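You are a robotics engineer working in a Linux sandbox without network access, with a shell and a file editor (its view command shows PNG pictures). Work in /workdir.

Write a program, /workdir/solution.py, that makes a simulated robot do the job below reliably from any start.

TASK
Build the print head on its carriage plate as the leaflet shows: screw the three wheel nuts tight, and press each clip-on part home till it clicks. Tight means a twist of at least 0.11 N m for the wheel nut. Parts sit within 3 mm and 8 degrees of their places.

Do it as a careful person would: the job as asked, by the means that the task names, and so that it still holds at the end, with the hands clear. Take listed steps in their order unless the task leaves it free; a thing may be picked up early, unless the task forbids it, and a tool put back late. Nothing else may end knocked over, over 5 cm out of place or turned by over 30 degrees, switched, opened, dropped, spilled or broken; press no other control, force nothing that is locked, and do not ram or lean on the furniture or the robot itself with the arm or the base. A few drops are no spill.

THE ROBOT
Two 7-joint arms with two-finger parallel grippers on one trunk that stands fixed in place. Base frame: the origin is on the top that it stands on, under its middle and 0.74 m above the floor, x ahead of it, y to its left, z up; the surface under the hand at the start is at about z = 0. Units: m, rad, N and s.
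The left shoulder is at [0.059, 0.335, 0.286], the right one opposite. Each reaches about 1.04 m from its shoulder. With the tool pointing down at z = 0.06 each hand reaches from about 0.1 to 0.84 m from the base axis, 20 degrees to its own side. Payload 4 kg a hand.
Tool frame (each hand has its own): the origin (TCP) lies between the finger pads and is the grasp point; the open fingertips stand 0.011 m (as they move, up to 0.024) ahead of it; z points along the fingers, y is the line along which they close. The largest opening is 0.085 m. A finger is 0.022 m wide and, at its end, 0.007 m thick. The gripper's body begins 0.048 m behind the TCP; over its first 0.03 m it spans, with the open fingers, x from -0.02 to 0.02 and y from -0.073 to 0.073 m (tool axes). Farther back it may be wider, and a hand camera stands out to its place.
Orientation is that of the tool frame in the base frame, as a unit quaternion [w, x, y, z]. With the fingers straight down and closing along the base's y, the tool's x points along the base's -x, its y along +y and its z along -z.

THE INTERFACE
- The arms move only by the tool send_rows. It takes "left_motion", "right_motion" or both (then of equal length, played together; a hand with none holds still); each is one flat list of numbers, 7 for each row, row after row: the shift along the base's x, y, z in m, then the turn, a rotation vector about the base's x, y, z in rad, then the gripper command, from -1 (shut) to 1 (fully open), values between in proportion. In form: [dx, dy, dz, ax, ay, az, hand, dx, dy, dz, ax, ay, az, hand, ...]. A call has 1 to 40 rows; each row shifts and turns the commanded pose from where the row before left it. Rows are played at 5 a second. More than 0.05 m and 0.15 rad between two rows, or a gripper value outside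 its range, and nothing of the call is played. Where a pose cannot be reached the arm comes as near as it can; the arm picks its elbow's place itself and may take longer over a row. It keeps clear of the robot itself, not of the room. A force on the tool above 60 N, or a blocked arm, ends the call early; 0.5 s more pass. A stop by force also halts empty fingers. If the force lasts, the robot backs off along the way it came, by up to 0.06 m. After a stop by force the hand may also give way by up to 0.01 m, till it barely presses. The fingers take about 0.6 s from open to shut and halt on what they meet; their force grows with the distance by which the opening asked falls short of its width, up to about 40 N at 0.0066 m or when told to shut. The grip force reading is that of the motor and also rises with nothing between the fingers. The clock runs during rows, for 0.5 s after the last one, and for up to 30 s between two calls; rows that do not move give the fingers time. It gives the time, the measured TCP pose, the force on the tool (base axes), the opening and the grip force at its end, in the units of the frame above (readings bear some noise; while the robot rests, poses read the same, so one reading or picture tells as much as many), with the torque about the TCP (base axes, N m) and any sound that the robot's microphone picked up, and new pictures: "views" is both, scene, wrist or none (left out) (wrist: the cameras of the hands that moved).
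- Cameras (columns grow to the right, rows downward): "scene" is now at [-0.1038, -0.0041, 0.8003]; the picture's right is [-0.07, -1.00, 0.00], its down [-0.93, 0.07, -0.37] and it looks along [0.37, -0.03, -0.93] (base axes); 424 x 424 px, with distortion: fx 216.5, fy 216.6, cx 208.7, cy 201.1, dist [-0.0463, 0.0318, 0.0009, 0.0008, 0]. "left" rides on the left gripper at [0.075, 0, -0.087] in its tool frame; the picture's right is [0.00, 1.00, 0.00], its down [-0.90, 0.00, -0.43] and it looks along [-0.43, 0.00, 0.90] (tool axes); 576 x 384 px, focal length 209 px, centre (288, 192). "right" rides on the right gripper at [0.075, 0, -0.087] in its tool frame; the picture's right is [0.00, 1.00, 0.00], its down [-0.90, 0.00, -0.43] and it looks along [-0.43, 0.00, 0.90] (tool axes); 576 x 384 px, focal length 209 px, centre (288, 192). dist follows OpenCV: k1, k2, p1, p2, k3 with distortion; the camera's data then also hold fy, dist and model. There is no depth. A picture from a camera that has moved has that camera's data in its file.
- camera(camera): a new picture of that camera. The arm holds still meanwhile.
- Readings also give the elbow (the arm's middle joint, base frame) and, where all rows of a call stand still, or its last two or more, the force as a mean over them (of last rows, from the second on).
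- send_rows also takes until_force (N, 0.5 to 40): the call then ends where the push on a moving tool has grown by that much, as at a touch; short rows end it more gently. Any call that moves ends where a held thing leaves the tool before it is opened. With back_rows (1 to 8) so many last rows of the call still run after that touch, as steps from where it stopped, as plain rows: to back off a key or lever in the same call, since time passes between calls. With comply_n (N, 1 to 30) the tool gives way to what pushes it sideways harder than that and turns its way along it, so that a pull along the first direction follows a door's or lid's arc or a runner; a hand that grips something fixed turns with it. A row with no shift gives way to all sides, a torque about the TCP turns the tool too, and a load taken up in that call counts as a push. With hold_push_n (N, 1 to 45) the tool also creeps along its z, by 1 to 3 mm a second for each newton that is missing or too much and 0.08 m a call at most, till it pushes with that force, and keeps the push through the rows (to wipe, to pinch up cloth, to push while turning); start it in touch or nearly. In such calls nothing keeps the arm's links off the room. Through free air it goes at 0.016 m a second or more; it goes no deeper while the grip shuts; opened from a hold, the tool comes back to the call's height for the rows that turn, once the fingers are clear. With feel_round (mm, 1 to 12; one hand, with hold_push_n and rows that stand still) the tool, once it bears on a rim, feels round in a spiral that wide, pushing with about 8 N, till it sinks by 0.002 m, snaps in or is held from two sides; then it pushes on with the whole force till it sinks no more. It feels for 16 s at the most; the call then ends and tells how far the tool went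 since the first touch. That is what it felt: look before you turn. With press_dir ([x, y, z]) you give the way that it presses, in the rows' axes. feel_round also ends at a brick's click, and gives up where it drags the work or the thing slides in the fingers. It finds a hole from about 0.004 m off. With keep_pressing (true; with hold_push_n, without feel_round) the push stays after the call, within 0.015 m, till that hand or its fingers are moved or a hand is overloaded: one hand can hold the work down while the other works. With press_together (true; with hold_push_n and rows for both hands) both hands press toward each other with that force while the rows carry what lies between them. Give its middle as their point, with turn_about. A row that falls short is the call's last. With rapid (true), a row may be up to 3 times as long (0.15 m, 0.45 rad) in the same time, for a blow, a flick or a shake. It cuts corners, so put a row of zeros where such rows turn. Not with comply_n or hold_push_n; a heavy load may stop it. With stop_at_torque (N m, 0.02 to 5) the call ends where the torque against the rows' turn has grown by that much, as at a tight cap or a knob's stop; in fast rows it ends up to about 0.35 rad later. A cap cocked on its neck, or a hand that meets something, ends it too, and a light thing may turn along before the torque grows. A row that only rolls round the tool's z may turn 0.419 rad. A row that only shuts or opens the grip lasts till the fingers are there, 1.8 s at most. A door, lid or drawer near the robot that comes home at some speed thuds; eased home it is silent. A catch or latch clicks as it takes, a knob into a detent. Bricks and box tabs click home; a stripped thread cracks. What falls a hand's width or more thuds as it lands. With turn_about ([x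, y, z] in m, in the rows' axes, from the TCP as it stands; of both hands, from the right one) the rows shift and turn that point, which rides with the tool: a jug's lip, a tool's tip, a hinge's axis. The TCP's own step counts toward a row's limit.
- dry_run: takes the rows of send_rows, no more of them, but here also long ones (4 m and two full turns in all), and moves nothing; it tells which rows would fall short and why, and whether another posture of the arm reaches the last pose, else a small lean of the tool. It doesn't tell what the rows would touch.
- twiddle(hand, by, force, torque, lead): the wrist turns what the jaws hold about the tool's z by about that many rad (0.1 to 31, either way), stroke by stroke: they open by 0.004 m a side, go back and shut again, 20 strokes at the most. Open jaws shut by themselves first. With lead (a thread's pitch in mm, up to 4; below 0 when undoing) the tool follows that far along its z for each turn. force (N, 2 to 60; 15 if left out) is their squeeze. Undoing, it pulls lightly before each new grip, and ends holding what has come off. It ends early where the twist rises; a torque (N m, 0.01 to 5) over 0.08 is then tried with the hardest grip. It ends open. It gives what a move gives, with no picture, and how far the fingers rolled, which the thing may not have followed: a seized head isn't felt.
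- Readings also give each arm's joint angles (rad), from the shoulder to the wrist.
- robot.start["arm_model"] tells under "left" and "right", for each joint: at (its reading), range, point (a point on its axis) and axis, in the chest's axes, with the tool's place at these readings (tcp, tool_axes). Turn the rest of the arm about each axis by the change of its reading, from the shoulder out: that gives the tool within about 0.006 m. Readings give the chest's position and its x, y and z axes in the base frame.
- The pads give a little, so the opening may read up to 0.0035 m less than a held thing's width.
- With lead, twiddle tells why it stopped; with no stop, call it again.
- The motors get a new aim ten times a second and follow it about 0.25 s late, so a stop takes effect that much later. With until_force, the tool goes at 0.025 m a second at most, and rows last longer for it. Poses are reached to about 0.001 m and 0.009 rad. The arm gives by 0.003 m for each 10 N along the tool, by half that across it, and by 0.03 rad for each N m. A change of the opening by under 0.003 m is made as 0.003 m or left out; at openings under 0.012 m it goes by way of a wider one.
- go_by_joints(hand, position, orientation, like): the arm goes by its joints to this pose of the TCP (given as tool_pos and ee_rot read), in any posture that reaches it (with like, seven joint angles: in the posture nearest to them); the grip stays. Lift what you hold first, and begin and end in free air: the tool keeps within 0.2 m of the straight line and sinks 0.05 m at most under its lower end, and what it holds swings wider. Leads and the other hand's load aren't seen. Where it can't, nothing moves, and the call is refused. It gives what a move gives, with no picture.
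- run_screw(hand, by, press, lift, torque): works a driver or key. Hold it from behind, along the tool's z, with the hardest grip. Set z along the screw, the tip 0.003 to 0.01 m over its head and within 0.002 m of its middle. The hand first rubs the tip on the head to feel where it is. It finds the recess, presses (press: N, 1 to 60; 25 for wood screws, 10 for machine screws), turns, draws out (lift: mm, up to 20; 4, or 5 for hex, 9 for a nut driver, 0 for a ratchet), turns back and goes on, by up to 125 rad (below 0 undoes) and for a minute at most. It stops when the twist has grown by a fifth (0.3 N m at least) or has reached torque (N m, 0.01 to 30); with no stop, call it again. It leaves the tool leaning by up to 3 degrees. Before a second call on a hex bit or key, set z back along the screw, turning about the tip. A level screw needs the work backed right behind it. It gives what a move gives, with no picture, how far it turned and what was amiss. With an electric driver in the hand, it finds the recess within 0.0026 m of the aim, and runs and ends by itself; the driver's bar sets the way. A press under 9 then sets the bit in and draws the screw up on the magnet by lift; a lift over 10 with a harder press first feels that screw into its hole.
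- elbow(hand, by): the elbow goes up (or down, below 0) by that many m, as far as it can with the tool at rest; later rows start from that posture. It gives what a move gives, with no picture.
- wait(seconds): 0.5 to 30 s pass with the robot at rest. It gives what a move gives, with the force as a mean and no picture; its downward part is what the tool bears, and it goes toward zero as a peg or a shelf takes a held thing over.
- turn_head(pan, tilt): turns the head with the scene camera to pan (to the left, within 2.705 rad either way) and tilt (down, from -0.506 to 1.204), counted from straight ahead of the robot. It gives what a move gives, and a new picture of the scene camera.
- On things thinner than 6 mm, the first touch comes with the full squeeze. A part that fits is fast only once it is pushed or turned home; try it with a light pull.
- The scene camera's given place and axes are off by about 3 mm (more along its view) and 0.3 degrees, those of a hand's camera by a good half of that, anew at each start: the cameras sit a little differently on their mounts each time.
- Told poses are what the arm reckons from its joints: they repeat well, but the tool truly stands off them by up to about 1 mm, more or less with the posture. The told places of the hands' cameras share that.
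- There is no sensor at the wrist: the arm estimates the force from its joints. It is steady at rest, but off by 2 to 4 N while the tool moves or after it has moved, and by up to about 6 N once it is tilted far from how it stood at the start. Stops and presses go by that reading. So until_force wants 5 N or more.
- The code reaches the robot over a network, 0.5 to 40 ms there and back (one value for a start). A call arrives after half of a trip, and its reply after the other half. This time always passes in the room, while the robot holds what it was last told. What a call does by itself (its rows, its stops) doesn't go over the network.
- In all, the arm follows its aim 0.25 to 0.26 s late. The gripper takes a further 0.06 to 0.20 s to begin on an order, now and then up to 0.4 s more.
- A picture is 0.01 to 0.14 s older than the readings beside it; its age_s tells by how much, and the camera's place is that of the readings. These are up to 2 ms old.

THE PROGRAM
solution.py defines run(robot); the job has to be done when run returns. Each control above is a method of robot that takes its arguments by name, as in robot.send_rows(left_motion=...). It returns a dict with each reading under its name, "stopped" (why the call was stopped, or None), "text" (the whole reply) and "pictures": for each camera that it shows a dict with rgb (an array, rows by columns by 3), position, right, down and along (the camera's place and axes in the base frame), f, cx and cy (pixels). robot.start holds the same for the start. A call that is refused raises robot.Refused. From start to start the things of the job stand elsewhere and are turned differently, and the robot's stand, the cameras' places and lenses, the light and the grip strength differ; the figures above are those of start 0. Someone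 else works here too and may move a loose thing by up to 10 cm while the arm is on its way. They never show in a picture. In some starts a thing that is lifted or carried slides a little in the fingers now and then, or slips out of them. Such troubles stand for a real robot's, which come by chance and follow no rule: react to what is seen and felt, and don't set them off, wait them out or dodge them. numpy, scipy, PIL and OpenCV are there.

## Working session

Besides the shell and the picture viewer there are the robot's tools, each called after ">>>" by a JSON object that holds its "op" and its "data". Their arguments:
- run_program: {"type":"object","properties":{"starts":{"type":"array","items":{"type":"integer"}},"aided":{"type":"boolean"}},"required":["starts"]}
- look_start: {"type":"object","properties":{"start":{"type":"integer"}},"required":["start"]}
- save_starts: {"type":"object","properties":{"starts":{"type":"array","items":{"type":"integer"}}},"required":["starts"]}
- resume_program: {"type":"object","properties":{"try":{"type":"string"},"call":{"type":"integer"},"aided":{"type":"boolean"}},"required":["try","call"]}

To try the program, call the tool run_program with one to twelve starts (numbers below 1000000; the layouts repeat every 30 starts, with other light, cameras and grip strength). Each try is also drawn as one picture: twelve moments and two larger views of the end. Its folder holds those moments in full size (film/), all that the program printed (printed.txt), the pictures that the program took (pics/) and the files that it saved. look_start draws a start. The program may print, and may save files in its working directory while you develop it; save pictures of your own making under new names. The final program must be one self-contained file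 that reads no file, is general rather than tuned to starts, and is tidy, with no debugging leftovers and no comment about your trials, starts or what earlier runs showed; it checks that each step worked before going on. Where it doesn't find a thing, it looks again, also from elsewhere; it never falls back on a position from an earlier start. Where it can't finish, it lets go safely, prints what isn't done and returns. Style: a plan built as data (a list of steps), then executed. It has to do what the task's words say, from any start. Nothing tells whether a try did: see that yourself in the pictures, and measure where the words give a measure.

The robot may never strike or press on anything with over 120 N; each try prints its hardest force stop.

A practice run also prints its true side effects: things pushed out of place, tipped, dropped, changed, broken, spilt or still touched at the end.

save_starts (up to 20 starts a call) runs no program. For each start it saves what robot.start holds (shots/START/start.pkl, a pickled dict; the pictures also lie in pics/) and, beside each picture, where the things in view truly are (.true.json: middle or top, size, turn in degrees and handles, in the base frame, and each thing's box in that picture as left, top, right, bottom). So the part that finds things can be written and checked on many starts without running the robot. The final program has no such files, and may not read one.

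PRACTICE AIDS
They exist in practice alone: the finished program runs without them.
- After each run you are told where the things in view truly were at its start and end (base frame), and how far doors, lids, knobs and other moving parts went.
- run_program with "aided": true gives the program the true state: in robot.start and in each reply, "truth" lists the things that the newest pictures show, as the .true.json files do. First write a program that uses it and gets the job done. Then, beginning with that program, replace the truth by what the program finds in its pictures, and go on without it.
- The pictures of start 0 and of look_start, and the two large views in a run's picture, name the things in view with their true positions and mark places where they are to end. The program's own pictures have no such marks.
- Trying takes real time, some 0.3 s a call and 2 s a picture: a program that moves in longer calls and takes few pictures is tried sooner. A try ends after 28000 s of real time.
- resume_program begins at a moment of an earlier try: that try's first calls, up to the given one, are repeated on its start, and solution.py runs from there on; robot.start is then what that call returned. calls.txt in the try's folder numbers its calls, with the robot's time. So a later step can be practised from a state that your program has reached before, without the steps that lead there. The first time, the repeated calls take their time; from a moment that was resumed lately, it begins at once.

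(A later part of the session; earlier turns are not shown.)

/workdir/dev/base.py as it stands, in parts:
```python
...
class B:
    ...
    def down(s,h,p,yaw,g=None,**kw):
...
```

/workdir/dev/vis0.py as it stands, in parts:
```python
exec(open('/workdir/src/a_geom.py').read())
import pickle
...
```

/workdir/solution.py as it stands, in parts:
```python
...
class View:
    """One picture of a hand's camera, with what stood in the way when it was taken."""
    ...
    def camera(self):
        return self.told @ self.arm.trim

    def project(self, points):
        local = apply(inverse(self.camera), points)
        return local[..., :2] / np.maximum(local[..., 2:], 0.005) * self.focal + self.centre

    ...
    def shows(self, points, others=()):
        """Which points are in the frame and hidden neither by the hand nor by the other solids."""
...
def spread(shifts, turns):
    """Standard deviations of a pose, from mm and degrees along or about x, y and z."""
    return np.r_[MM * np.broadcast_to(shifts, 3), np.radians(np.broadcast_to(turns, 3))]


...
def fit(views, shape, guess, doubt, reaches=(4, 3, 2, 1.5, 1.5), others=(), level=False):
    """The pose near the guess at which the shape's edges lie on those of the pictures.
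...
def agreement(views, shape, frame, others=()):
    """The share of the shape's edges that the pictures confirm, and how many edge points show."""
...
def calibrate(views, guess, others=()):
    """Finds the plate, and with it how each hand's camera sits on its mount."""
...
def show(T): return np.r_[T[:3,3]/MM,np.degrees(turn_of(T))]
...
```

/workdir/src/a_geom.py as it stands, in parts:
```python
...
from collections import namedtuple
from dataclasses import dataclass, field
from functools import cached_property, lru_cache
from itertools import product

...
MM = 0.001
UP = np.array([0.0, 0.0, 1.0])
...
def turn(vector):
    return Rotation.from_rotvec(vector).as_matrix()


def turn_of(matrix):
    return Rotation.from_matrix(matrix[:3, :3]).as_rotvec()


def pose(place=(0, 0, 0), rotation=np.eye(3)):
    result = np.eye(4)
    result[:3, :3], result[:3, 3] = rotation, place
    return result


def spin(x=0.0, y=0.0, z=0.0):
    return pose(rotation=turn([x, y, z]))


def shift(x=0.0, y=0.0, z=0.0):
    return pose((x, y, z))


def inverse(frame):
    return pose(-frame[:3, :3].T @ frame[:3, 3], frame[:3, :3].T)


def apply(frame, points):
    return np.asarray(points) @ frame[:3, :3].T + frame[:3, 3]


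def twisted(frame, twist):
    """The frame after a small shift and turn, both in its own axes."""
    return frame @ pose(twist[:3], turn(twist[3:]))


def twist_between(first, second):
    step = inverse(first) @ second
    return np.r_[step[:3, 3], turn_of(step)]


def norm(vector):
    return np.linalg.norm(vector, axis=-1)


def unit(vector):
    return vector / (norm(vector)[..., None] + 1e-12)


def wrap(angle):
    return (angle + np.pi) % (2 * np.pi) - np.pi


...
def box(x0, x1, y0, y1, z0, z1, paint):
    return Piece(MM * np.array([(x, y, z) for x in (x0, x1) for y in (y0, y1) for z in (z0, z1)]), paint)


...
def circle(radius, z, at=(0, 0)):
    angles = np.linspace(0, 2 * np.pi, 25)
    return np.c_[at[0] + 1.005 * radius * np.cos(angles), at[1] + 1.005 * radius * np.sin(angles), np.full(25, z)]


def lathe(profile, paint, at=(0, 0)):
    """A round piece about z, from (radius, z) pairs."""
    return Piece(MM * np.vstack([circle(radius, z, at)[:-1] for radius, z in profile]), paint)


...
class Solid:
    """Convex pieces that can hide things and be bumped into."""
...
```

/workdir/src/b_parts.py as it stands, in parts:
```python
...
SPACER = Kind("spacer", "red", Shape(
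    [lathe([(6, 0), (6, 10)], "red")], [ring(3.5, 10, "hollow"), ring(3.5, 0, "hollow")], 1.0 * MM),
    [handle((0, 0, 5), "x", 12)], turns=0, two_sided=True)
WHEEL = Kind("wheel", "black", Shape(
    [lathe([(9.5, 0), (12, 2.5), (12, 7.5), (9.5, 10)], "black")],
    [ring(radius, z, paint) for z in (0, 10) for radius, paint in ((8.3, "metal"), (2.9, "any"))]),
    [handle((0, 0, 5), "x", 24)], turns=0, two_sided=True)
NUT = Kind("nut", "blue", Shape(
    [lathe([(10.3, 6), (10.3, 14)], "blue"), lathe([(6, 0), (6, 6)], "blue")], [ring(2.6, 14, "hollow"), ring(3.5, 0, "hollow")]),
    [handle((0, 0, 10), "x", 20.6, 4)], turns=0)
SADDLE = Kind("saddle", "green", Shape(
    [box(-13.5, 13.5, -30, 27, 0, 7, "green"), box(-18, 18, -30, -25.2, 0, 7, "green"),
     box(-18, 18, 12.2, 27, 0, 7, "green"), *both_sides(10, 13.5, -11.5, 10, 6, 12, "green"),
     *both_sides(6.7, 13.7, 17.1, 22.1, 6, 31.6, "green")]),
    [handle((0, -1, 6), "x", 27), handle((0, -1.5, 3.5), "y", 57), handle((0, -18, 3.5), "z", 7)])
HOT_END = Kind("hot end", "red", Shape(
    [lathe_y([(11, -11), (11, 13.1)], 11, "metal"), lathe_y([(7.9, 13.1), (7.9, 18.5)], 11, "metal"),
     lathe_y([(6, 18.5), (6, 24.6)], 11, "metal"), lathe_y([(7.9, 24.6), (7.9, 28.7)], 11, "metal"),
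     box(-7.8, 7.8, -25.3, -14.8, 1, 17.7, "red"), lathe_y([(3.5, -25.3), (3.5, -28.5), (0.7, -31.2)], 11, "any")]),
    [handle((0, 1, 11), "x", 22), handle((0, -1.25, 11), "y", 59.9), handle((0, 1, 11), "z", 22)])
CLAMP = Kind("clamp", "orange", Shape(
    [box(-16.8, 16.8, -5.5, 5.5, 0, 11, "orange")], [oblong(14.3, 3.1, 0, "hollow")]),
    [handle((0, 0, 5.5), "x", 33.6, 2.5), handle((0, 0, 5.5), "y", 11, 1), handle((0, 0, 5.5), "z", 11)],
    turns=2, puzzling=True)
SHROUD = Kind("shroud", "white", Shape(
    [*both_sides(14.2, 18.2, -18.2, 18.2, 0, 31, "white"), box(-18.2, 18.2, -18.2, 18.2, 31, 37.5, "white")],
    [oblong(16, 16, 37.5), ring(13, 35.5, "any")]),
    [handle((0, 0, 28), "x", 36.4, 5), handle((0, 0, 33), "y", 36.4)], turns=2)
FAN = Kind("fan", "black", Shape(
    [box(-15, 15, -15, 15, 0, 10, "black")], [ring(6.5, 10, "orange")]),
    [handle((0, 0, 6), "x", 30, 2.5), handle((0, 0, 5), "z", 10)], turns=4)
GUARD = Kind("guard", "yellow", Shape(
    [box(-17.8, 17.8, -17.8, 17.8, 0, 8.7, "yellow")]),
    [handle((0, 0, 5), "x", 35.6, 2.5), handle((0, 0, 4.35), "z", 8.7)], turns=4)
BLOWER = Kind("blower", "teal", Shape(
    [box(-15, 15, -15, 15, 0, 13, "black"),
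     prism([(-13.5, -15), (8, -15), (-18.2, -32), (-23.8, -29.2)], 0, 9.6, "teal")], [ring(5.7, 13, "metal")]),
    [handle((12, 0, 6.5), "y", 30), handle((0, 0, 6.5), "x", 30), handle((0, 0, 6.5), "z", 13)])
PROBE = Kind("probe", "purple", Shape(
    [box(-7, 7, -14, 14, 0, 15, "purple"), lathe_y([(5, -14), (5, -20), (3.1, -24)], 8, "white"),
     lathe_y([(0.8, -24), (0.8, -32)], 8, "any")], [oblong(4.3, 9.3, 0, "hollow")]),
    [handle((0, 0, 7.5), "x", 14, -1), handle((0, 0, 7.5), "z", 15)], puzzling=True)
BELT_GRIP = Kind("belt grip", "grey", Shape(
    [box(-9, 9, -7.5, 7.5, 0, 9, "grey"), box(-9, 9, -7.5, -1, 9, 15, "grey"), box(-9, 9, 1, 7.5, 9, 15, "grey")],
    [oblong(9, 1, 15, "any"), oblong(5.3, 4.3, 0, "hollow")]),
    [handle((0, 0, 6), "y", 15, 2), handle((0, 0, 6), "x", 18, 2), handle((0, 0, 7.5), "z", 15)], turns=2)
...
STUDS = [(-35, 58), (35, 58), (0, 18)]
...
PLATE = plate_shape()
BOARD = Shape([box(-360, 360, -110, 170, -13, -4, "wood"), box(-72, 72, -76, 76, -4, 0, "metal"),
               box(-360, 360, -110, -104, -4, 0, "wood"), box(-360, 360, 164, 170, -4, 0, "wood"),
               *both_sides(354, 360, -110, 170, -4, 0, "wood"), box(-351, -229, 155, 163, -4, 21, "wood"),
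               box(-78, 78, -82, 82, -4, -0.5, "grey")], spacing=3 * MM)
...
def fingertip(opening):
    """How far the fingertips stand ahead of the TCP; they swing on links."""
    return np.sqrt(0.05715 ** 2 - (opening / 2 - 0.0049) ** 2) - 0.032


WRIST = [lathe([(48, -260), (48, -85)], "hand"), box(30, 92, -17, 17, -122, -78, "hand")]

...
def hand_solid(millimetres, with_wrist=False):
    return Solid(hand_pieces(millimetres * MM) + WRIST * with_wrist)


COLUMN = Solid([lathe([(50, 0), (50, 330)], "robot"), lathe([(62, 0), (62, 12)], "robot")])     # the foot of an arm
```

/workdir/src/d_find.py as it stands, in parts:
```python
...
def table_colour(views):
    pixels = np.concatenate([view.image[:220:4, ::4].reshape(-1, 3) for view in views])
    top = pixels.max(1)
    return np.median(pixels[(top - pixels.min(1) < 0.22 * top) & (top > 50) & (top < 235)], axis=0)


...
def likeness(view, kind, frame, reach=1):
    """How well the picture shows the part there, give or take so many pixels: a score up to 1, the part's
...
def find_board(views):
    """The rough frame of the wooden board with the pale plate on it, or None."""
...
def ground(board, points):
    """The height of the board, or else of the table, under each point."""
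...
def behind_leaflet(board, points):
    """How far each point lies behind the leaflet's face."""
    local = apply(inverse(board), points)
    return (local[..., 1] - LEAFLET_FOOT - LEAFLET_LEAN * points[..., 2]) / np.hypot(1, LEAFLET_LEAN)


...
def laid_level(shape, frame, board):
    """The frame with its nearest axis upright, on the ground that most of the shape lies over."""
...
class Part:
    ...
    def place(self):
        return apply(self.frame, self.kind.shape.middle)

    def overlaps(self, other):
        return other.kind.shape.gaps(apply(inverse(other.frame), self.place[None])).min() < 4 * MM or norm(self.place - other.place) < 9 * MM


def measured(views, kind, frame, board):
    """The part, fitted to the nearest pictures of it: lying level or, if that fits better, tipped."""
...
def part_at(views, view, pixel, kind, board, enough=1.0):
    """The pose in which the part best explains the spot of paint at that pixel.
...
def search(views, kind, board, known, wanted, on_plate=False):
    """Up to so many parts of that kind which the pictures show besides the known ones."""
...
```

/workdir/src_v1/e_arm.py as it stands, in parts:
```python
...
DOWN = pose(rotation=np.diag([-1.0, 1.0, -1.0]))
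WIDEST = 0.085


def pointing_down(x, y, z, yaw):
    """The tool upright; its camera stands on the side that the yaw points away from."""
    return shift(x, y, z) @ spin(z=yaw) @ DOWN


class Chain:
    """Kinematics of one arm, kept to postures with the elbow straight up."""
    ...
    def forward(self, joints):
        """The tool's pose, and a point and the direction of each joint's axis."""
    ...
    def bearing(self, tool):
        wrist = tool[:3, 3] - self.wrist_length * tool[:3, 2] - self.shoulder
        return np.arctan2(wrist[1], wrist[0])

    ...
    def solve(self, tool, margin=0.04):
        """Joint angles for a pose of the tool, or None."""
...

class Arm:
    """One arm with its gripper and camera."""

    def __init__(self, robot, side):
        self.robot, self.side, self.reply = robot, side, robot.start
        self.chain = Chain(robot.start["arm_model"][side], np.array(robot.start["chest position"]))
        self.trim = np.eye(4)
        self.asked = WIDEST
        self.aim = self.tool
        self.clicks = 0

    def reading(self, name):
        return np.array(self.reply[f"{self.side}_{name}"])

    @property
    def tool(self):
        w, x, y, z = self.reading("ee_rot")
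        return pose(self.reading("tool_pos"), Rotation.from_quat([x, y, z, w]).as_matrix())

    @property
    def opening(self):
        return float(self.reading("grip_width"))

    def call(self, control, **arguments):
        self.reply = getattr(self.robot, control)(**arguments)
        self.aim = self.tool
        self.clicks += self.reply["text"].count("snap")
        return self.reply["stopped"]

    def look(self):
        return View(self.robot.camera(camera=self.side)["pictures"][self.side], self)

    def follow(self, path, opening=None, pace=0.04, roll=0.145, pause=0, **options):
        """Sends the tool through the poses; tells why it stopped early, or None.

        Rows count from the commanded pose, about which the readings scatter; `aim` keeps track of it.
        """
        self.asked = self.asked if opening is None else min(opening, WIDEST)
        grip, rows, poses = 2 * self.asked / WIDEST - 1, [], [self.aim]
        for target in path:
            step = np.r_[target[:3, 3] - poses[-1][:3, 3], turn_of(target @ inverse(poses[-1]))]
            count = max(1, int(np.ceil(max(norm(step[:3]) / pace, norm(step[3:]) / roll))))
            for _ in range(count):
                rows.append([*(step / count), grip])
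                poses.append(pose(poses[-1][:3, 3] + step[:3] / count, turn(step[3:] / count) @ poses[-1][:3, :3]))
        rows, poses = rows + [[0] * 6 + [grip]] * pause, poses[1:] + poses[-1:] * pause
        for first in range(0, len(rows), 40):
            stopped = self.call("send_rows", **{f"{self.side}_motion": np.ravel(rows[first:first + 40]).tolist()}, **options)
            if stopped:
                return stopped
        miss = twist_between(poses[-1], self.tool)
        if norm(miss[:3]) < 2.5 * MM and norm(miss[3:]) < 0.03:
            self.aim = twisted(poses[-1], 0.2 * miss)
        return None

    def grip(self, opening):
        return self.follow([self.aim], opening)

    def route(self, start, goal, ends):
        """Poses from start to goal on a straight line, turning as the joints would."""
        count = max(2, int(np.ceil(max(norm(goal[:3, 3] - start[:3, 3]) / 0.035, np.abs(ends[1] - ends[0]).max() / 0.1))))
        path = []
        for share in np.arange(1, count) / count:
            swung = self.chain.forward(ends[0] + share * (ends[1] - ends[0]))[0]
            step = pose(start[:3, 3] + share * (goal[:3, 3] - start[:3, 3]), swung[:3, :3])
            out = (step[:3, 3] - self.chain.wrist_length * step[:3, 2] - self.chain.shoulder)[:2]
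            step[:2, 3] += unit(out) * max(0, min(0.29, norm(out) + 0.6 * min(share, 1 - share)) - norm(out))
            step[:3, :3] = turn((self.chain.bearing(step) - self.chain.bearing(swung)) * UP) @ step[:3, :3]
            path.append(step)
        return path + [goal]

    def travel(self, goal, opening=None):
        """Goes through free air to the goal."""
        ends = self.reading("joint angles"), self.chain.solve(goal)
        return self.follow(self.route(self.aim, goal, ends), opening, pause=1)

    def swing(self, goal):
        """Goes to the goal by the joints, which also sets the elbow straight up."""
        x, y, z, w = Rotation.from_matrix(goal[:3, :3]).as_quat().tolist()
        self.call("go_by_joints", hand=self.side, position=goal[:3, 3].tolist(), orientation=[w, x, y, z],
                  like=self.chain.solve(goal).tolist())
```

```bash
cd /workdir && df -h . | tail -1 && du -sh runs && head -5 runs/011_start22/calls.txt | cut -c1-300 && ls runs/011_start22/pics | head -8 && python3 - <<'EOF'
import re
p='src/e_arm.py'; s=open(p).read()
head=s[:s.index('class Arm:')]
head=head.replace('WIDEST = 0.085\n','WIDEST = 0.085\nHEADROOM = 0.072        # hands and what they hold travel this high, over everything on the board\nGIVE = 0.3 * MM         # how far the arm yields along the tool for each newton\n')
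arm='''class Arm:
    """One arm with its gripper and camera."""

    def __init__(self, robot, side):
        self.robot, self.side, self.reply = robot, side, robot.start
        models, chest = robot.start["arm_model"], np.array(robot.start["chest position"])
        self.chain = Chain(models[side], chest)
        self.sign = np.sign(self.chain.shoulder[1])
        self.feet = [pose((chest + point) * (1 - UP)) for point in (*(model["point"][0] for model in models.values()), 0)]
        self.park = pointing_down(0.37, 0.42 * self.sign, 0.18, np.pi)
        self.aim, self.asked, self.clicks = self.tool, WIDEST, 0
        self.load = np.zeros((0, 3))    # the corners of what it holds, in the tool's frame
        self.trim = np.eye(4)           # how its camera sits on the mount
        self.middles = [0.0]            # the y at which its camera has seen the middle between the pads
        self.board = None               # the board's frame, as this arm reckons it
        self.table_colour = None

    def reading(self, name):
        return np.array(self.reply[f"{self.side}_{name}"])

    @property
    def tool(self):
        w, x, y, z = self.reading("ee_rot")
        return pose(self.reading("tool_pos"), Rotation.from_quat([x, y, z, w]).as_matrix())

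    @property
    def opening(self):
        return float(self.reading("grip_width"))

    def is_at(self, goal, distance=3 * MM, angle=0.05):
        miss = twist_between(goal, self.tool)
        return norm(miss[:3]) < distance and norm(miss[3:]) < angle

    def call(self, control, **arguments):
        self.reply = getattr(self.robot, control)(**arguments)
        self.aim = self.tool
        self.clicks += self.reply["text"].count("snap")
        return self.reply["stopped"]

    def send(self, steps, **options):
        rows = np.c_[steps, np.full(len(steps), 2 * self.asked / WIDEST - 1)]
        return self.call("send_rows", **{f"{self.side}_motion": rows.ravel().tolist()}, **options)

    def look(self):
        return View(self.robot.camera(camera=self.side)["pictures"][self.side], self)

    def follow(self, path, opening=None, pace=0.04, **options):
        """Sends the tool through the poses; tells why it stopped early, or None.

        Rows count from the commanded pose, about which the readings scatter; `aim` keeps track of it.
        """
        self.asked = self.asked if opening is None else min(opening, WIDEST)
        steps = []
        for start, end in zip([self.aim, *path], path):
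            step = np.r_[end[:3, 3] - start[:3, 3], turn_of(end @ inverse(start))]
            count = max(1, int(np.ceil(max(norm(step[:3]) / pace, norm(step[3:]) / 0.145))))
            steps += [step / count] * count
        for first in range(0, len(steps), 40):
            stopped = self.send(steps[first:first + 40], **options)
            if stopped:
                return stopped
        if self.is_at(path[-1], 2.5 * MM, 0.03):
            self.aim = twisted(path[-1], 0.2 * twist_between(path[-1], self.tool))
        elif norm(self.reading("ft_force")) > 8:
            self.aim = path[-1]
        return None

    def grip(self, opening):
        self.follow([self.aim], opening)

    def push(self, depth, force):
        """Goes down by the depth at most, or till it pushes with the force; then takes the load off."""
        guard = {"until_force": force} if force <= 40 else {}
        if not self.follow([shift(z=-depth - GIVE * force) @ self.aim], pace=3 * MM, **guard):
            self.follow([shift(z=self.tool[2, 3] - self.aim[2, 3]) @ self.aim], pace=6 * MM)

    def lower(self, goal):
        """Comes down to the goal, ready to stop at a touch; tells whether it got there."""
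        for force in (8, 10):
            if not self.follow([goal], pace=5 * MM, until_force=force) or self.is_at(goal):
                break
        return self.is_at(goal)

    def feel_round(self, force):
        self.send(np.zeros((16, 6)), hold_push_n=force, feel_round=3)

    def freed(self, tool):
        """The pose, raised and drawn back till the hand and its load are clear of the board and the leaflet."""
        corners = apply(tool, np.vstack([hand_solid(0, True).corners, hand_solid(85).corners, self.load]))
        move = UP * max(0, HEADROOM - corners[:, 2].min())
        if self.board is not None:
            move = move - self.board[:3, 1] * max(0, behind_leaflet(self.board, corners + move).max() + 0.012)
        return pose(move) @ tool

    def route(self, start, goal):
        """Poses from start to goal on a straight line, turning as the joints would."""
        first, last = self.reading("joint angles"), self.chain.solve(goal)
        if last is None:
            return [goal]
        count = np.ceil(max(1, norm(goal[:3, 3] - start[:3, 3]) / 0.035, np.abs(last - first).max() / 0.1))
        path = []
        for share in np.arange(1, count) / count:
            swung = self.chain.forward(first + share * (last - first))[0]
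            step = pose(start[:3, 3] + share * (goal[:3, 3] - start[:3, 3]), swung[:3, :3])
            out = (step[:3, 3] - self.chain.wrist_length * step[:3, 2] - self.chain.shoulder)[:2]
            step[:2, 3] += unit(out) * max(0, min(0.29, norm(out) + 0.6 * min(share, 1 - share)) - norm(out))
            step[:3, :3] = turn((self.chain.bearing(step) - self.chain.bearing(swung)) * UP) @ step[:3, :3]
            path.append(self.freed(step))
        return path + [goal]

    def rise(self):
        top = shift(z=self.freed(self.aim)[2, 3] - self.aim[2, 3]) @ self.aim
        return self.follow([top], pace=0.02) if top[2, 3] > self.aim[2, 3] + 3 * MM else None

    def travel(self, goal, opening=None):
        """Goes straight up, across and, if the goal is low, straight down to it."""
        above = self.freed(goal)
        return self.rise() or self.follow([*self.route(self.aim, above), above, goal], opening)

    def swing_home(self):
        """Goes to its parking place by the joints, which also sets the elbow straight up."""
        x, y, z, w = Rotation.from_matrix(self.park[:3, :3]).as_quat().tolist()
        try:
            self.call("go_by_joints", hand=self.side, position=self.park[:3, 3].tolist(), orientation=[w, x, y, z],
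                      like=self.chain.solve(self.park).tolist())
        except self.robot.Refused:
            self.travel(self.park)

    def go_home(self):
        if not self.is_at(self.park, 0.02, 0.2):
            self.travel(self.park)
        if abs(self.reading("joint angles")[2]) > 0.5:
            self.swing_home()
'''
open(p,'w').write(head+arm)
p='src/b_parts.py'; s=open(p).read()
s=s.replace('[handle((0, 0, 6), "x", 30, 2.5), handle((0, 0, 5), "z", 10)], turns=4)','[handle((0, 0, 7), "x", 30, 2.5), handle((0, 0, 5), "z", 10)], turns=4)')
s=s.replace('WRIST = [lathe([(48, -260), (48, -85)], "hand"), box(30, 92, -17, 17, -122, -78, "hand")]','WRIST = [lathe([(60, -370), (60, -250), (48, -85)], "hand"), box(30, 92, -17, 17, -122, -78, "hand")]')
s=s.replace('''COLUMN = Solid([lathe([(50, 0), (50, 330)], "robot"), lathe([(62, 0), (62, 12)], "robot")])     # the foot of an arm''','''COLUMN = Solid([lathe([(50, 0), (50, 330)], "robot"), lathe([(62, 0), (62, 12)], "robot")])     # under an arm or the head


# ---------------------------------------------------------------- the plan: the leaflet's steps

# The seat is in mm on the plate. A part is lined up `hover` mm over it, and has found its way in once it is
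# under `entry` mm.
Step = namedtuple("Step", "action kind seat hover entry", defaults=[9, 2.2])

PLAN = [*(Step("lay", SPACER, (*stud, 0), hover=36, entry=29) for stud in STUDS),
        *(Step("lay", WHEEL, (*stud, 10), hover=26, entry=19) for stud in STUDS),
        *(Step("screw", NUT, (*stud, 20.5), hover=16, entry=8) for stud in STUDS),
        Step("clip", SADDLE, (0, -36.7, 0)),
        Step("lay", HOT_END, (0, -38.6, 7), hover=26),
        Step("clip", CLAMP, (0, -17.1, 27.4)),
        Step("clip", SHROUD, (0, -43, 0), hover=26),
        Step("clip", FAN, (0, -43, 34)),
        Step("clip", GUARD, (0, -43, 38.3)),
        Step("clip", BLOWER, (50, -40, 0)),
        Step("clip", PROBE, (-50, -40, 0)),
        Step("clip", BELT_GRIP, (-56, 16, 0)),
        Step("clip", BELT_GRIP, (56, 16, 0))]


def seat_of(step, board):
    return board @ pose(MM * np.array(step.seat))''')
open(p,'w').write(s)
EOF
cat > src/f_grasp.py <<'EOF'


# ---------------------------------------------------------------- choosing how to take a part

SIDES = [sign * axis for axis in np.eye(3) for sign in (1, -1)]
FIXTURES = np.vstack([BOARD.cloud[BOARD.cloud[:, 2] > -3.5 * MM], PLATE.cloud])
ROBOT_SKIN = MM * np.vstack([circle(58 if z < 180 else 85, z) for z in range(0, 400, 12)])
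LEANS = np.radians([0, 15, -15, 30, -30, 45, -45, 60, -60])
# Ways to vary a grip, with their costs: along the pads, deeper, and by how much wider the fingers come down.
VARIANTS = sorted((abs(slide) / 6 + cost + (room < 12), MM * slide, MM * deeper, MM * room)
                  for slide in (0, 4, -4, 7.5, -7.5) for deeper, cost in ((0, 0), (3, 0.6), (-2.5, 1.5)) for room in (12, 6))


def side_up(frame):
    return int(np.argmax(np.dot(SIDES, frame[2, :3])))


def stands(kind, up):
    """Whether the part stays lying with that side up."""
    corners = kind.shape.corners - kind.shape.cloud.mean(0)
    heights = corners @ up
    feet = corners[heights < heights.min() + 1.2 * MM]
    return not kind.turns or all((feet @ side).max() > -0.15 * heights.min() for side in SIDES if side @ up == 0)


@lru_cache(maxsize=None)
def turns_to_upright(kind):
    """For each side that may be up, how many quarter turns about its handles set the part upright."""
    axes = [handle.axis for handle in kind.handles] + [SIDES[2]] * (kind.turns in (0, 4))
    counts = np.array([0 if up[2] > 0 or up[2] and kind.two_sided else 9 for up in SIDES])
    for _, start, end in product(range(3), range(6), range(6)):
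        if any(abs(axis @ np.cross(SIDES[start], SIDES[end])) > 0.5 for axis in axes) and (
                counts[end] == 0 or stands(kind, SIDES[end])):
            counts[start] = min(counts[start], counts[end] + 1)
    return counts


@dataclass
class Grasp:
    arm: Arm
    part: Part
    handle: Handle
    tool: np.ndarray
    hold: np.ndarray            # the part's frame in the tool's
    opening: float
    lying: np.ndarray           # how it will lie if it is set down
    direct: bool                # whether it can go straight to its seat
    cost: float


class Surroundings:
    """What a hand has to keep clear of."""

    def __init__(self, board, arms, parts):
        self.board, self.arms = board, arms
        self.cloud = np.vstack([apply(board, FIXTURES), *(apply(part.frame, part.kind.shape.cloud) for part in parts),
                                *(apply(foot, ROBOT_SKIN) for foot in arms[0].feet)])

    def room(self, tool, openings):
        """The least gap around the hand at these openings. Heights are known best, so the ground counts as farther."""
        local = apply(inverse(tool), self.cloud)
        local = local[(np.abs(local[:, :2]) < 0.11).all(1) & (local[:, 2] < 0.04)]
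        gaps = []
        for opening in openings:
            hand = hand_solid(round(opening / MM), True)
            corners = apply(tool, hand.corners)
            gaps += [hand.gaps(local).min(initial=1), (corners[:, 2] - ground(self.board, corners)).min() * 2,
                     -behind_leaflet(self.board, corners).max() - 2 * MM,
                     0.56 - np.abs(apply(inverse(self.board), corners)[:, 0]).max()]
        return min(gaps)

    def strain(self, arm, tool):
        """How awkward the pose is for the arm; infinite if it is out of reach or too near the rest of the robot."""
        joints = arm.chain.solve(tool)
        if joints is None:
            return np.inf
        _, points, _ = arm.chain.forward(joints)
        limb = np.vstack([np.linspace(points[3], points[5], 8), np.linspace(points[5], tool[:3, 3], 4)[1:3]])[:, :2]
        other, = (other for other in self.arms if other is not arm)
        posts = [(arm.feet[-1][:2, 3], 0.105), (other.chain.shoulder[:2], 0.15), (other.park[:2, 3], 0.18)]
        gap = min(norm(limb - post).min() - keep for post, keep in posts)
        if gap < 0:
            return np.inf
        return 60 * max(0, 0.04 - gap) + 6 * max(0, 0.35 - joints[5]) + 6 * max(0, abs(joints[6]) - 2.7)


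def roll_of(arm, tool):
    """About how far the arm's last joint is turned from its middle."""
    across = tool[:3, 1]
    return wrap(np.arctan2(across[1], across[0]) + np.pi / 2 - arm.chain.bearing(tool))


def fall_of(kind, lying, hold, opening):
    """From how high a held part has to be let go, lying like that, for the hand to keep off the ground."""
    hand = apply(lying @ inverse(hold), hand_solid(round(opening / MM), True).corners)
    return max(0, apply(lying, kind.shape.corners)[:, 2].min() + MM - hand[:, 2].min())


def approaches(part, step, board):
    """The ways to bring the fingers round a part: cost, handle, the part's frame, the tool at the handle,
    how the part will lie if it is set down, and whether it can go straight to its seat."""
    kind, count = part.kind, part.kind.turns or 24
    level = part.frame[2, 2] > np.cos(np.radians(2.5))
    for k, (index, handle), side in product(range(count), enumerate(kind.handles), (1, -1)):
        frame = part.frame @ spin(z=2 * np.pi * k / count)
        across = side * frame[:3, :3] @ handle.axis
        if abs(across[2]) > (0.4 if kind.turns or frame[2, 2] > 0.7 else 0.135):
            continue
        ahead = unit(across[2] * across - UP)
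        tool = pose(apply(frame, handle.point), np.c_[np.cross(across, ahead), across, ahead])
        if step and level and index == 0:
            yield 0, handle, frame, frame @ pose(handle.point, np.c_[np.cross(UP, side * handle.axis), side * handle.axis, -UP]), frame, True
        if side < 0 and count % 2 == 0 and not handle.axis[2]:
            continue
        counts = turns_to_upright(kind)
        for quarters in (0, 1, -1):
            turned = pose(rotation=turn(quarters * np.pi / 2 * across)) @ frame
            left = counts[side_up(turned)]
            if quarters == 0 or left < counts[side_up(frame)] and (left == 0 or stands(kind, SIDES[side_up(turned)])):
                lying = laid_level(kind.shape, turned, board)
                for lean in LEANS if quarters == 0 else -quarters * np.radians([30, 38, 45, 52, 60]):
                    yield 5 + 12 * left + index + 2 * abs(lean), handle, frame, tool @ spin(y=lean), lying, False


def best_grasp(part, step, around, failures):
    """The best way to take the part to its seat or, failing that, to a place where it lies better; or None."""
    kind, options, best = part.kind, [], None
    for (cost, handle, frame, tool, lying, direct), arm in product(approaches(part, step, around.board), around.arms):
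        roll = roll_of(arm, tool)
        seated = roll_of(arm, seat_of(step, around.board) @ inverse(frame) @ tool) if direct else 0
        cost += 0.25 * (abs(roll - seated) + abs(roll - roll_of(arm, arm.aim))) + 0.3 * abs(seated)
        cost += 10 * max(0, -arm.sign * tool[1, 3]) + 0.7 * arm.is_at(arm.park, 0.02, 0.2)
        cost += sum(3 for other, failed in failures if other is arm and norm(failed[:3, 3] - tool[:3, 3]) < 0.04
                    and norm(twist_between(failed, tool)[3:]) < 0.35)
        options.append((cost, arm, handle, frame, tool, lying, direct))

    for cost, arm, handle, frame, start, lying, direct in sorted(options, key=lambda option: option[0]):
        if best and cost >= best.cost:
            break
        middle = start @ shift(z=handle.depth - fingertip(handle.width))
        cost += around.strain(arm, middle)
        if cost < (best.cost if best else np.inf):
            cost += around.strain(arm, arm.freed(middle))
        if direct and cost < np.inf:
            cost += around.strain(arm, seat_of(step, around.board) @ inverse(frame) @ middle)
        for extra, slide, deeper, wider in VARIANTS:
            if cost + extra >= (best.cost if best else np.inf):
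                break
            tool, openings = middle @ shift(x=slide, z=deeper), (handle.width + wider, handle.width + 2 * MM)
            hold = inverse(tool) @ frame
            fall = 0 if direct else fall_of(kind, lying, hold, openings[1])
            if fall > 7 * MM or hand_solid(round(openings[1] / MM), True).gaps(apply(hold, kind.shape.cloud)).min() < 0.3 * MM:
                continue
            room = around.room(tool, openings)
            if room < MM or direct and around.room(seat_of(step, around.board) @ inverse(hold), openings) < 0.5 * MM:
                continue
            total = cost + extra + max(0, 4 - room / MM) + 0.4 * fall / MM
            if not best or total < best.cost:
                best = Grasp(arm, part, handle, tool, hold, openings[0], lying, direct, total)
    return best


def landing(grasp, around):
    """The tool's pose for setting the held part down on a free spot of the board, or None."""
    arm, kind, options = grasp.arm, grasp.part.kind, []
    spots = apply(around.board, [(x, y, 0) for x in np.arange(-0.3, 0.31, 0.02) for y in np.arange(-0.06, 0.13, 0.02)])
    low = around.cloud[around.cloud[:, 2] < 0.06][::2, :2]
    free = np.array([norm(low - spot[:2]).min() for spot in spots]) - kind.shape.radius
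    costs = 150 * np.maximum(0, 0.04 - free) + 10 * np.abs(norm(spots[:, :2] - arm.chain.shoulder[:2]) - 0.38)
    costs += 10 * np.maximum(0, 0.1 - arm.sign * spots[:, 1])
    fall = fall_of(kind, grasp.lying, grasp.hold, grasp.handle.width)
    for index, yaw in product(np.argsort(costs)[:10], np.radians(range(0, 360, 20))):
        frame = pose(spots[index], turn(yaw * UP) @ grasp.lying[:3, :3]) @ pose(-kind.shape.middle)
        tool = shift(z=fall) @ laid_level(kind.shape, frame, around.board) @ inverse(grasp.hold)
        options.append((costs[index] + 0.4 * abs(roll_of(arm, tool) - roll_of(arm, arm.aim)), tool))
    best, least = None, np.inf
    for cost, tool in sorted(options, key=lambda option: option[0]):
        if cost < least and around.room(shift(z=3 * MM) @ tool, [grasp.opening]) > 4 * MM:
            cost += around.strain(arm, tool) + around.strain(arm, arm.freed(tool))
            best, least = (tool, cost) if cost < least else (best, least)
    return best


def viewpoints(arm, frame, point, distance, around):
    """Poses from which the arm's camera sees the point aslant, from as many of the frame's sides as it can."""
    axis = frame[:3, np.abs(frame[2, :3]).argmin()]
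    tangent, found = unit(np.cross(UP, point - arm.chain.shoulder)), []
    for yaw in np.arctan2(axis[1], axis[0]) + np.pi / 2 * np.arange(4):
        for lean, aside in product((0, 0.3, -0.3, 0.6, 0.8), (0, 0.4, -0.4)):
            tool = arm.freed(pose(point, turn(lean * tangent) @ turn((yaw + aside) * UP)) @ DOWN @ shift(x=0.025, z=-distance))
            if around.strain(arm, tool) < 2 and around.room(tool, [WIDEST]) > 0.01:
                found.append(tool)
                break
    found.sort(key=lambda tool: roll_of(arm, tool))
    return found if roll_of(arm, arm.aim) < 0 else found[::-1]
EOF
cat > src/g_job.py <<'EOF'


# ---------------------------------------------------------------- the work

TIGHT = 0.16        # N m, with a margin over the twist that the task asks for
PITCH = 0.8         # mm
SEARCH_ORDER = [SADDLE, GUARD, PROBE, NUT, BLOWER, FAN, CLAMP, HOT_END, SPACER, WHEEL, SHROUD, BELT_GRIP]


class Setback(Exception):
    """An attempt has failed; another may work."""


class Stuck(Exception):
    """The job can't go on."""


def survey_poses(side):
    return [pointing_down(0.34, 0.36 * side, 0.17, np.pi) @ spin(y=-0.35), pointing_down(0.42, 0.36 * side, 0.17, np.pi),
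            pointing_down(0.42, 0.11 * side, 0.17, np.pi), pointing_down(0.24, 0.08 * side, 0.17, np.pi),
            pointing_down(0.16, -0.08 * side, 0.17, np.pi - side * np.pi / 2)]


class Bench:
    """Knows where the board and the parts are, and looks for them."""

    def __init__(self, robot):
        self.arms = [Arm(robot, "left"), Arm(robot, "right")]
        self.board = None
        self.loose, self.done = [], []
        self.mirages = []               # parts that a close look did not bear out

    def fitted(self, board):
        return [Part(step.kind, seat_of(step, board), 1.0, []) for step in self.done]

    def solids(self, board):
        return [(part.kind.shape, part.frame) for part in self.fitted(board)]

    def around(self, but=None):
        return Surroundings(self.board, self.arms, [part for part in self.loose + self.fitted(self.board) if part is not but])

    def go(self, arm, goal, opening=None):
        """Takes one hand to the goal, with the other out of its way."""
        for other in self.arms:
            if other is not arm or not len(arm.load) and abs(arm.reading("joint angles")[2]) > 1.1:
                other.go_home()
        return arm.travel(goal, opening)

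    def views_from(self, arm, poses):
        views = []
        for tool in poses:
            self.go(arm, tool, WIDEST)
            views.append(arm.look())
        return views

    def survey(self, twist):
        """Pictures of the whole table, with the hands twisted by that angle."""
        views = []
        for arm in self.arms:
            poses = [arm.freed(tool @ spin(z=twist)) for tool in survey_poses(arm.sign)]
            own = self.views_from(arm, [tool for tool in poses if arm.chain.solve(tool) is not None])
            arm.table_colour = table_colour(own) if arm.table_colour is None else arm.table_colour
            views += own
        return views

    def look_around(self, arm, part, distance):
        return self.views_from(arm, viewpoints(arm, part.frame, part.place, distance, self.around()))

    def set_up(self):
        """Finds the board, the plate as each arm sees it, and the parts."""
        for arm in self.arms:
            arm.swing_home()
        views = []
        for twist in (0, 0.7, -0.7):
            views += self.survey(twist)
            board = find_board(views)
            if board is not None:
                break
        else:
            raise Stuck("the board is nowhere to be seen")
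        board = calibrate(views, board)
        for arm in reversed(self.arms):
            arm.board = board
            close = self.views_from(arm, [pointing_down(*board[:2, 3], 0.1 + 0.02 * abs(k), np.pi - arm.sign * (1.5 * k + 0.6))
                                          for k in (1, 0, -1)])
            arm.board = self.board = calibrate(close, board)
            if agreement(close, PLATE, arm.board)[0] < 0.35:
                raise Stuck("the plate can't be made out")
            views += close
        for kind in SEARCH_ORDER:
            self.note(views, kind)

    def missing(self, kind):
        return sum(step.kind is kind for step in PLAN[len(self.done):]) - sum(part.kind is kind for part in self.loose)

    def note(self, views, kind, on_plate=False):
        """Adds the missing parts of that kind which the pictures show."""
        if self.missing(kind) > 0:
            known = self.loose + self.fitted(self.board) + [part for part in self.mirages if part.kind is kind]
            self.loose += search(views, kind, self.board, known, self.missing(kind), on_plate)

    def look_for(self, kind, arm=None, last=None):
        """Looks for missing parts: where the arm last had one, and then all over the table."""
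        rounds = [lambda: [arm.look()], lambda: self.look_around(arm, last, 0.13)] if arm else []
        views = []
        for more in rounds + [partial(self.survey, twist) for twist in (0, 0.7, -0.7)]:
            views += more()
            for on_plate in (False, True):
                self.note(views, kind, on_plate)
            if self.missing(kind) <= 0:
                return
        self.mirages.clear()
        self.note(views, kind, True)

    def is_plain(self, part):
        """Whether one picture is enough to tell how the part lies."""
        heights = ground(self.board, apply(part.frame, part.kind.shape.cloud))
        return part.frame[2, 2] > 0.999 and np.ptp(heights) < MM and not part.kind.puzzling

    def examine(self, part, arm, thorough):
        """The part as new pictures show it: the one from where the hand is and, in doubt, some from its sides."""
        kind, painted = part.kind, (part.kind.painted.min(0) + part.kind.painted.max(0)) / 2

        def best_in(views, enough):
            found = [measured(views, kind, part.frame, arm.board)]
            found += [part_at(views, view, view.project(apply(part.frame, painted)), kind, arm.board, enough)
                      for view in views if view.shows(part.place[None]).all()]
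            others = [other for other in self.loose + self.fitted(arm.board) if other is not part]
            return max((seen for seen in found if seen and not any(seen.overlaps(other) for other in others)),
                       key=lambda seen: seen.score, default=Part(kind, part.frame, 0.0, []))

        views = [] if thorough else [arm.look()]
        seen = best_in(views, SURE + 0.12)
        if thorough or seen.score > SURE / 2 and not (seen.score > SURE and self.is_plain(seen)):
            views += self.look_around(arm, part, 0.075)
            seen = best_in(views, 1.0)
        self.loose.remove(part)
        if seen.score < 0.8 * SURE:
            self.mirages.append(part)
            self.look_for(kind, arm, part)
            raise Setback(f"the {kind.name} is not where it was")
        for index, other in enumerate(self.loose):
            if norm(other.place - seen.place) < 0.08:
                fresh = measured(views, other.kind, other.frame, arm.board)
                self.loose[index] = fresh if fresh.score > max(SURE, 0.8 * other.score) else other
        self.loose.append(seen)
        return seen


class Fitter(Bench):
    """Takes the parts and fits them."""

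    def __init__(self, robot):
        super().__init__(robot)
        self.failures = []              # arms and tool poses with which the present step has gone wrong
        self.held = None

    def carry_out(self, step):
        self.failures, trouble = [], None
        for _ in range(10):
            try:
                grasp = self.take(self.choose(step))
                if grasp.direct and self.mount(grasp, step):
                    self.done.append(step)
                    return
                self.set_down()
            except Setback as setback:
                trouble = setback
        raise Stuck(trouble or f"the {step.kind.name} won't go onto its seat")

    def choose(self, step):
        """A grasp, planned on fresh pictures, of a part for the step or else of one that is in its way."""
        if self.missing(step.kind) > 0:
            self.look_for(step.kind)
        parts = [part for part in self.loose if part.kind is step.kind]
        if not parts:
            raise Stuck(f"no {step.kind.name} is to be found")
        grasp, part = self.fresh_grasp(parts, step)
        if not grasp:
            near = [other for other in self.loose if other is not part and norm(other.place - part.place) < 0.07]
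            grasp = near and self.fresh_grasp(near, None)[0]
        if not grasp:
            raise Setback(f"the fingers can't get at the {step.kind.name}")
        return grasp

    def fresh_grasp(self, parts, step):
        """Goes to the handiest of the parts and examines it; gives its grasp, if there is one, and the part."""
        plans = [(best_grasp(part, step, self.around(part), self.failures), part) for part in parts]
        grasp, part = min(plans, key=lambda plan: plan[0].cost if plan[0] else np.inf)
        arm = grasp.arm if grasp else max(self.arms, key=lambda arm: arm.sign * part.place[1])
        thorough = not grasp or not self.is_plain(part) or bool(self.failures)
        if not thorough:
            self.go(arm, arm.freed(grasp.tool), WIDEST)
        part = self.examine(part, arm, thorough)
        return best_grasp(part, step, self.around(part), self.failures), part

    def give_up(self, grasp, reason):
        """Opens the fingers and draws back from a grasp that has gone wrong."""
        self.failures.append((grasp.arm, grasp.tool))
        grasp.arm.grip(grasp.opening)
        grasp.arm.rise()
        raise Setback(reason)

    def take(self, grasp):
        """Closes the fingers on the part and lifts it; the grasp then tells where it sits in them."""
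        arm, part, kind = grasp.arm, grasp.part, grasp.part.kind
        above, frame = arm.freed(grasp.tool), grasp.tool @ grasp.hold
        self.go(arm, above, grasp.opening)
        if not arm.is_at(above) or not arm.lower(grasp.tool):
            self.give_up(grasp, f"the hand is stopped short of the {kind.name}")
        view = arm.look()
        frame = fit([view], kind.shape, frame, spread((2, 2, 0.1), (0.1, 0.1, 4 if kind.turns else 0.1)), level=True)
        score, area, _ = likeness(view, kind, frame, 2)
        if area and score < SURE / 2:
            self.give_up(grasp, f"the {kind.name} is not between the fingers")
        arm.grip(0)
        if abs(arm.opening - grasp.handle.width) > 3.5 * MM:
            self.give_up(grasp, f"the fingers have not closed squarely on the {kind.name}")
        grasp.hold[[0, 2], 3] = (inverse(arm.tool) @ frame)[[0, 2], 3]
        if grasp.direct:
            grasp.hold = self.hold_in(arm.look(), grasp)
        self.loose.remove(part)
        self.held, arm.load = grasp, apply(grasp.hold, kind.shape.corners)
        arm.rise()
        self.check_hold()
        return grasp

    def hold_in(self, view, grasp):
        """The held part's frame in the tool's, as the picture shows it."""
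        return inverse(view.tool) @ fit([view], grasp.part.kind.shape, view.tool @ grasp.hold, spread((1.5, 1.5, 0.05), 0.05))

    def check_hold(self):
        """If the part has left the fingers, looks for it."""
        grasp = self.held
        arm, kind = grasp.arm, grasp.part.kind
        if arm.opening < grasp.handle.width - 4 * MM or "left the tool" in (arm.reply["stopped"] or ""):
            last = Part(kind, laid_level(kind.shape, arm.tool @ grasp.hold, self.board), 0.0, [])
            self.release()
            arm.travel(arm.freed(arm.aim), WIDEST)
            self.look_for(kind, arm, last)
            raise Setback(f"the {kind.name} has slipped out of the fingers")

    def release(self):
        grasp, self.held = self.held, None
        grasp.arm.load = np.zeros((0, 3))
        grasp.arm.grip(grasp.opening)

    def carry(self, goal):
        self.go(self.held.arm, goal)
        self.check_hold()

    def set_down(self):
        """Puts the held part on a free spot, or else back where it was."""
        grasp = self.held
        arm, kind = grasp.arm, grasp.part.kind
        for goal in (landing(grasp, self.around()), grasp.tool):
            if goal is not None:
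                self.carry(arm.freed(goal))
                if arm.is_at(arm.freed(goal), 0.01, 0.1):
                    break
        arm.lower(goal)
        self.check_hold()
        self.loose.append(Part(kind, laid_level(kind.shape, arm.tool @ grasp.hold, self.board), SURE, []))
        self.release()
        arm.rise()

    def line_up(self, grasp, step):
        """Brings the part over its seat and measures both in one picture. Gives the seat, or None if the part
        has slid in the fingers."""
        arm, shape = grasp.arm, step.kind.shape
        self.carry(shift(z=MM * (step.hover + 3)) @ seat_of(step, arm.board) @ inverse(grasp.hold))
        view = arm.look()
        hold = self.hold_in(view, grasp)
        if norm(hold[:3, 3] - grasp.hold[:3, 3]) > 1.2 * MM:
            return None
        arm.middles.append(apply(hold, grasp.handle.point)[1])
        grasp.hold = shift(y=(np.median(arm.middles) - arm.middles[-1]) / 2) @ hold
        others = self.solids(arm.board) + [(shape, view.tool @ hold)]
        return seat_of(step, fit([view], PLATE, arm.board, spread((1, 1, 0.01), (0.01, 0.01, 0.1)), (2.5, 2, 1.5), others))

    def mount(self, grasp, step):
        """Fits the held part and tells whether it did; if not, it still holds it."""
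        arm, seat = grasp.arm, self.line_up(grasp, step)
        if seat is None:
            return False
        clicks, goal = arm.clicks, seat @ inverse(grasp.hold)

        def height():
            return (arm.tool[2, 3] - goal[2, 3]) / MM

        def is_in():
            self.check_hold()
            return arm.clicks > clicks or height() < step.entry

        arm.follow([shift(z=MM * step.hover) @ goal])
        arm.push(MM * (step.hover + 2), 8)
        if arm.clicks == clicks and (step.action == "clip" or height() > min(step.entry, 1.2 + 6 * (step.action == "screw"))):
            arm.push(MM * (height() + 1), 28 if step.action == "clip" else 12)
        if not is_in():
            arm.feel_round(25 if step.action == "clip" else 10)
        if not is_in():
            self.failures.append((arm, grasp.tool))
            arm.rise()
            return False

        self.release()
        if step.action == "screw":
            home = self.tighten(grasp, seat, height())
        elif step.action == "clip":
            for force in (40, 54):
                if arm.clicks == clicks:
                    self.press_top(grasp, seat, height() if force == 40 else None, force)
            home = arm.clicks > clicks
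        else:
            home = height() < 1.2 or self.press_top(grasp, seat, height(), 14) < 1.5
        arm.rise()
        if home and self.sits(arm, step):
            return True
        self.failures.append((arm, grasp.tool))
        self.loose.append(Part(step.kind, seat, SURE, []))
        raise Setback(f"the {step.kind.name} is not home")

    def press_top(self, grasp, seat, height, force):
        """Presses with both fingertips on the part, which stands so many mm over its seat; tells how high it is then."""
        arm, cloud, width = grasp.arm, grasp.part.kind.shape.cloud, grasp.handle.width
        opening, top = max(7 * MM, width - 14 * MM), cloud[norm(cloud[:, :2]) < width / 2 + MM, 2].max()
        goal = seat @ pose(top * UP, grasp.hold[:3, :3].T) @ shift(z=-fingertip(opening))
        if height is not None:
            above = shift(z=MM * (height + 6)) @ goal
            arm.follow([shift(z=above[2, 3] - arm.aim[2, 3]) @ arm.aim, above], pace=0.01)
            arm.grip(opening)
        arm.push(arm.tool[2, 3] - goal[2, 3] + (force <= 40) * 2 * MM, force)
        return (arm.tool[2, 3] - goal[2, 3]) / MM

    def tighten(self, grasp, seat, height):
        """Runs the nut down its stud, from so many mm over its seat; tells whether it is down and tight."""
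        arm, centred = grasp.arm, shift(x=-grasp.hold[0, 3]) @ grasp.hold
        goal = seat @ inverse(centred)
        arm.follow([shift(z=MM * height) @ goal])
        for _ in range(7):
            stopped = arm.call("twiddle", hand=arm.side, by=31, force=15, torque=TIGHT, lead=PITCH)
            if "torque" in (stopped or "") and arm.reply["fingers rolled"] < 1:
                break
        else:
            raise Stuck("a nut does not come tight")
        if arm.tool[2, 3] - goal[2, 3] > 2 * MM:
            raise Stuck("a nut is tight before it is down")
        arm.grip(grasp.opening)
        return True

    def sits(self, arm, step):
        """Whether a picture leaves no doubt that the part is on its seat."""
        return True

    def clear_away(self):
        """Sets down what is still held and takes the hands away."""
        if self.held:
            with suppress(Setback):
                self.set_down()
        for arm in self.arms:
            arm.go_home()


def run(robot):
    fitter = Fitter(robot)
    try:
        fitter.set_up()
        for step in PLAN:
            fitter.carry_out(step)
    except (Stuck, robot.Refused) as reason:
        print(f"Stopped: {reason}.")
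    fitter.clear_away()
    undone = [f"{step.action} the {step.kind.name}" for step in PLAN[len(fitter.done):]]
    print("Not done: " + ", ".join(undone) + "." if undone else "The print head is built.")
EOF
python3 - <<'EOF'
p='/workdir/src/a_geom.py'; s=open(p).read()
s=s.replace("from dataclasses import dataclass, field\nfrom functools import cached_property, lru_cache\n","from contextlib import suppress\nfrom dataclasses import dataclass\nfrom functools import cached_property, lru_cache, partial\n")
open(p,'w').write(s)
EOF
./mk.sh && wc solution.py
```

```text
/dev/vda        252G  2.2G   80G   3% /
682M	runs
1 7.5 s go_by_joints
2 14.5 s go_by_joints
3 14.6 s camera
4 19.5 s send_rows
5 19.5 s camera
000_left.json
000_left.png
000_right.json
000_right.png
000_scene.json
000_scene.png
005_left.json
005_left.png
 1581  9887 78890 solution.py
```

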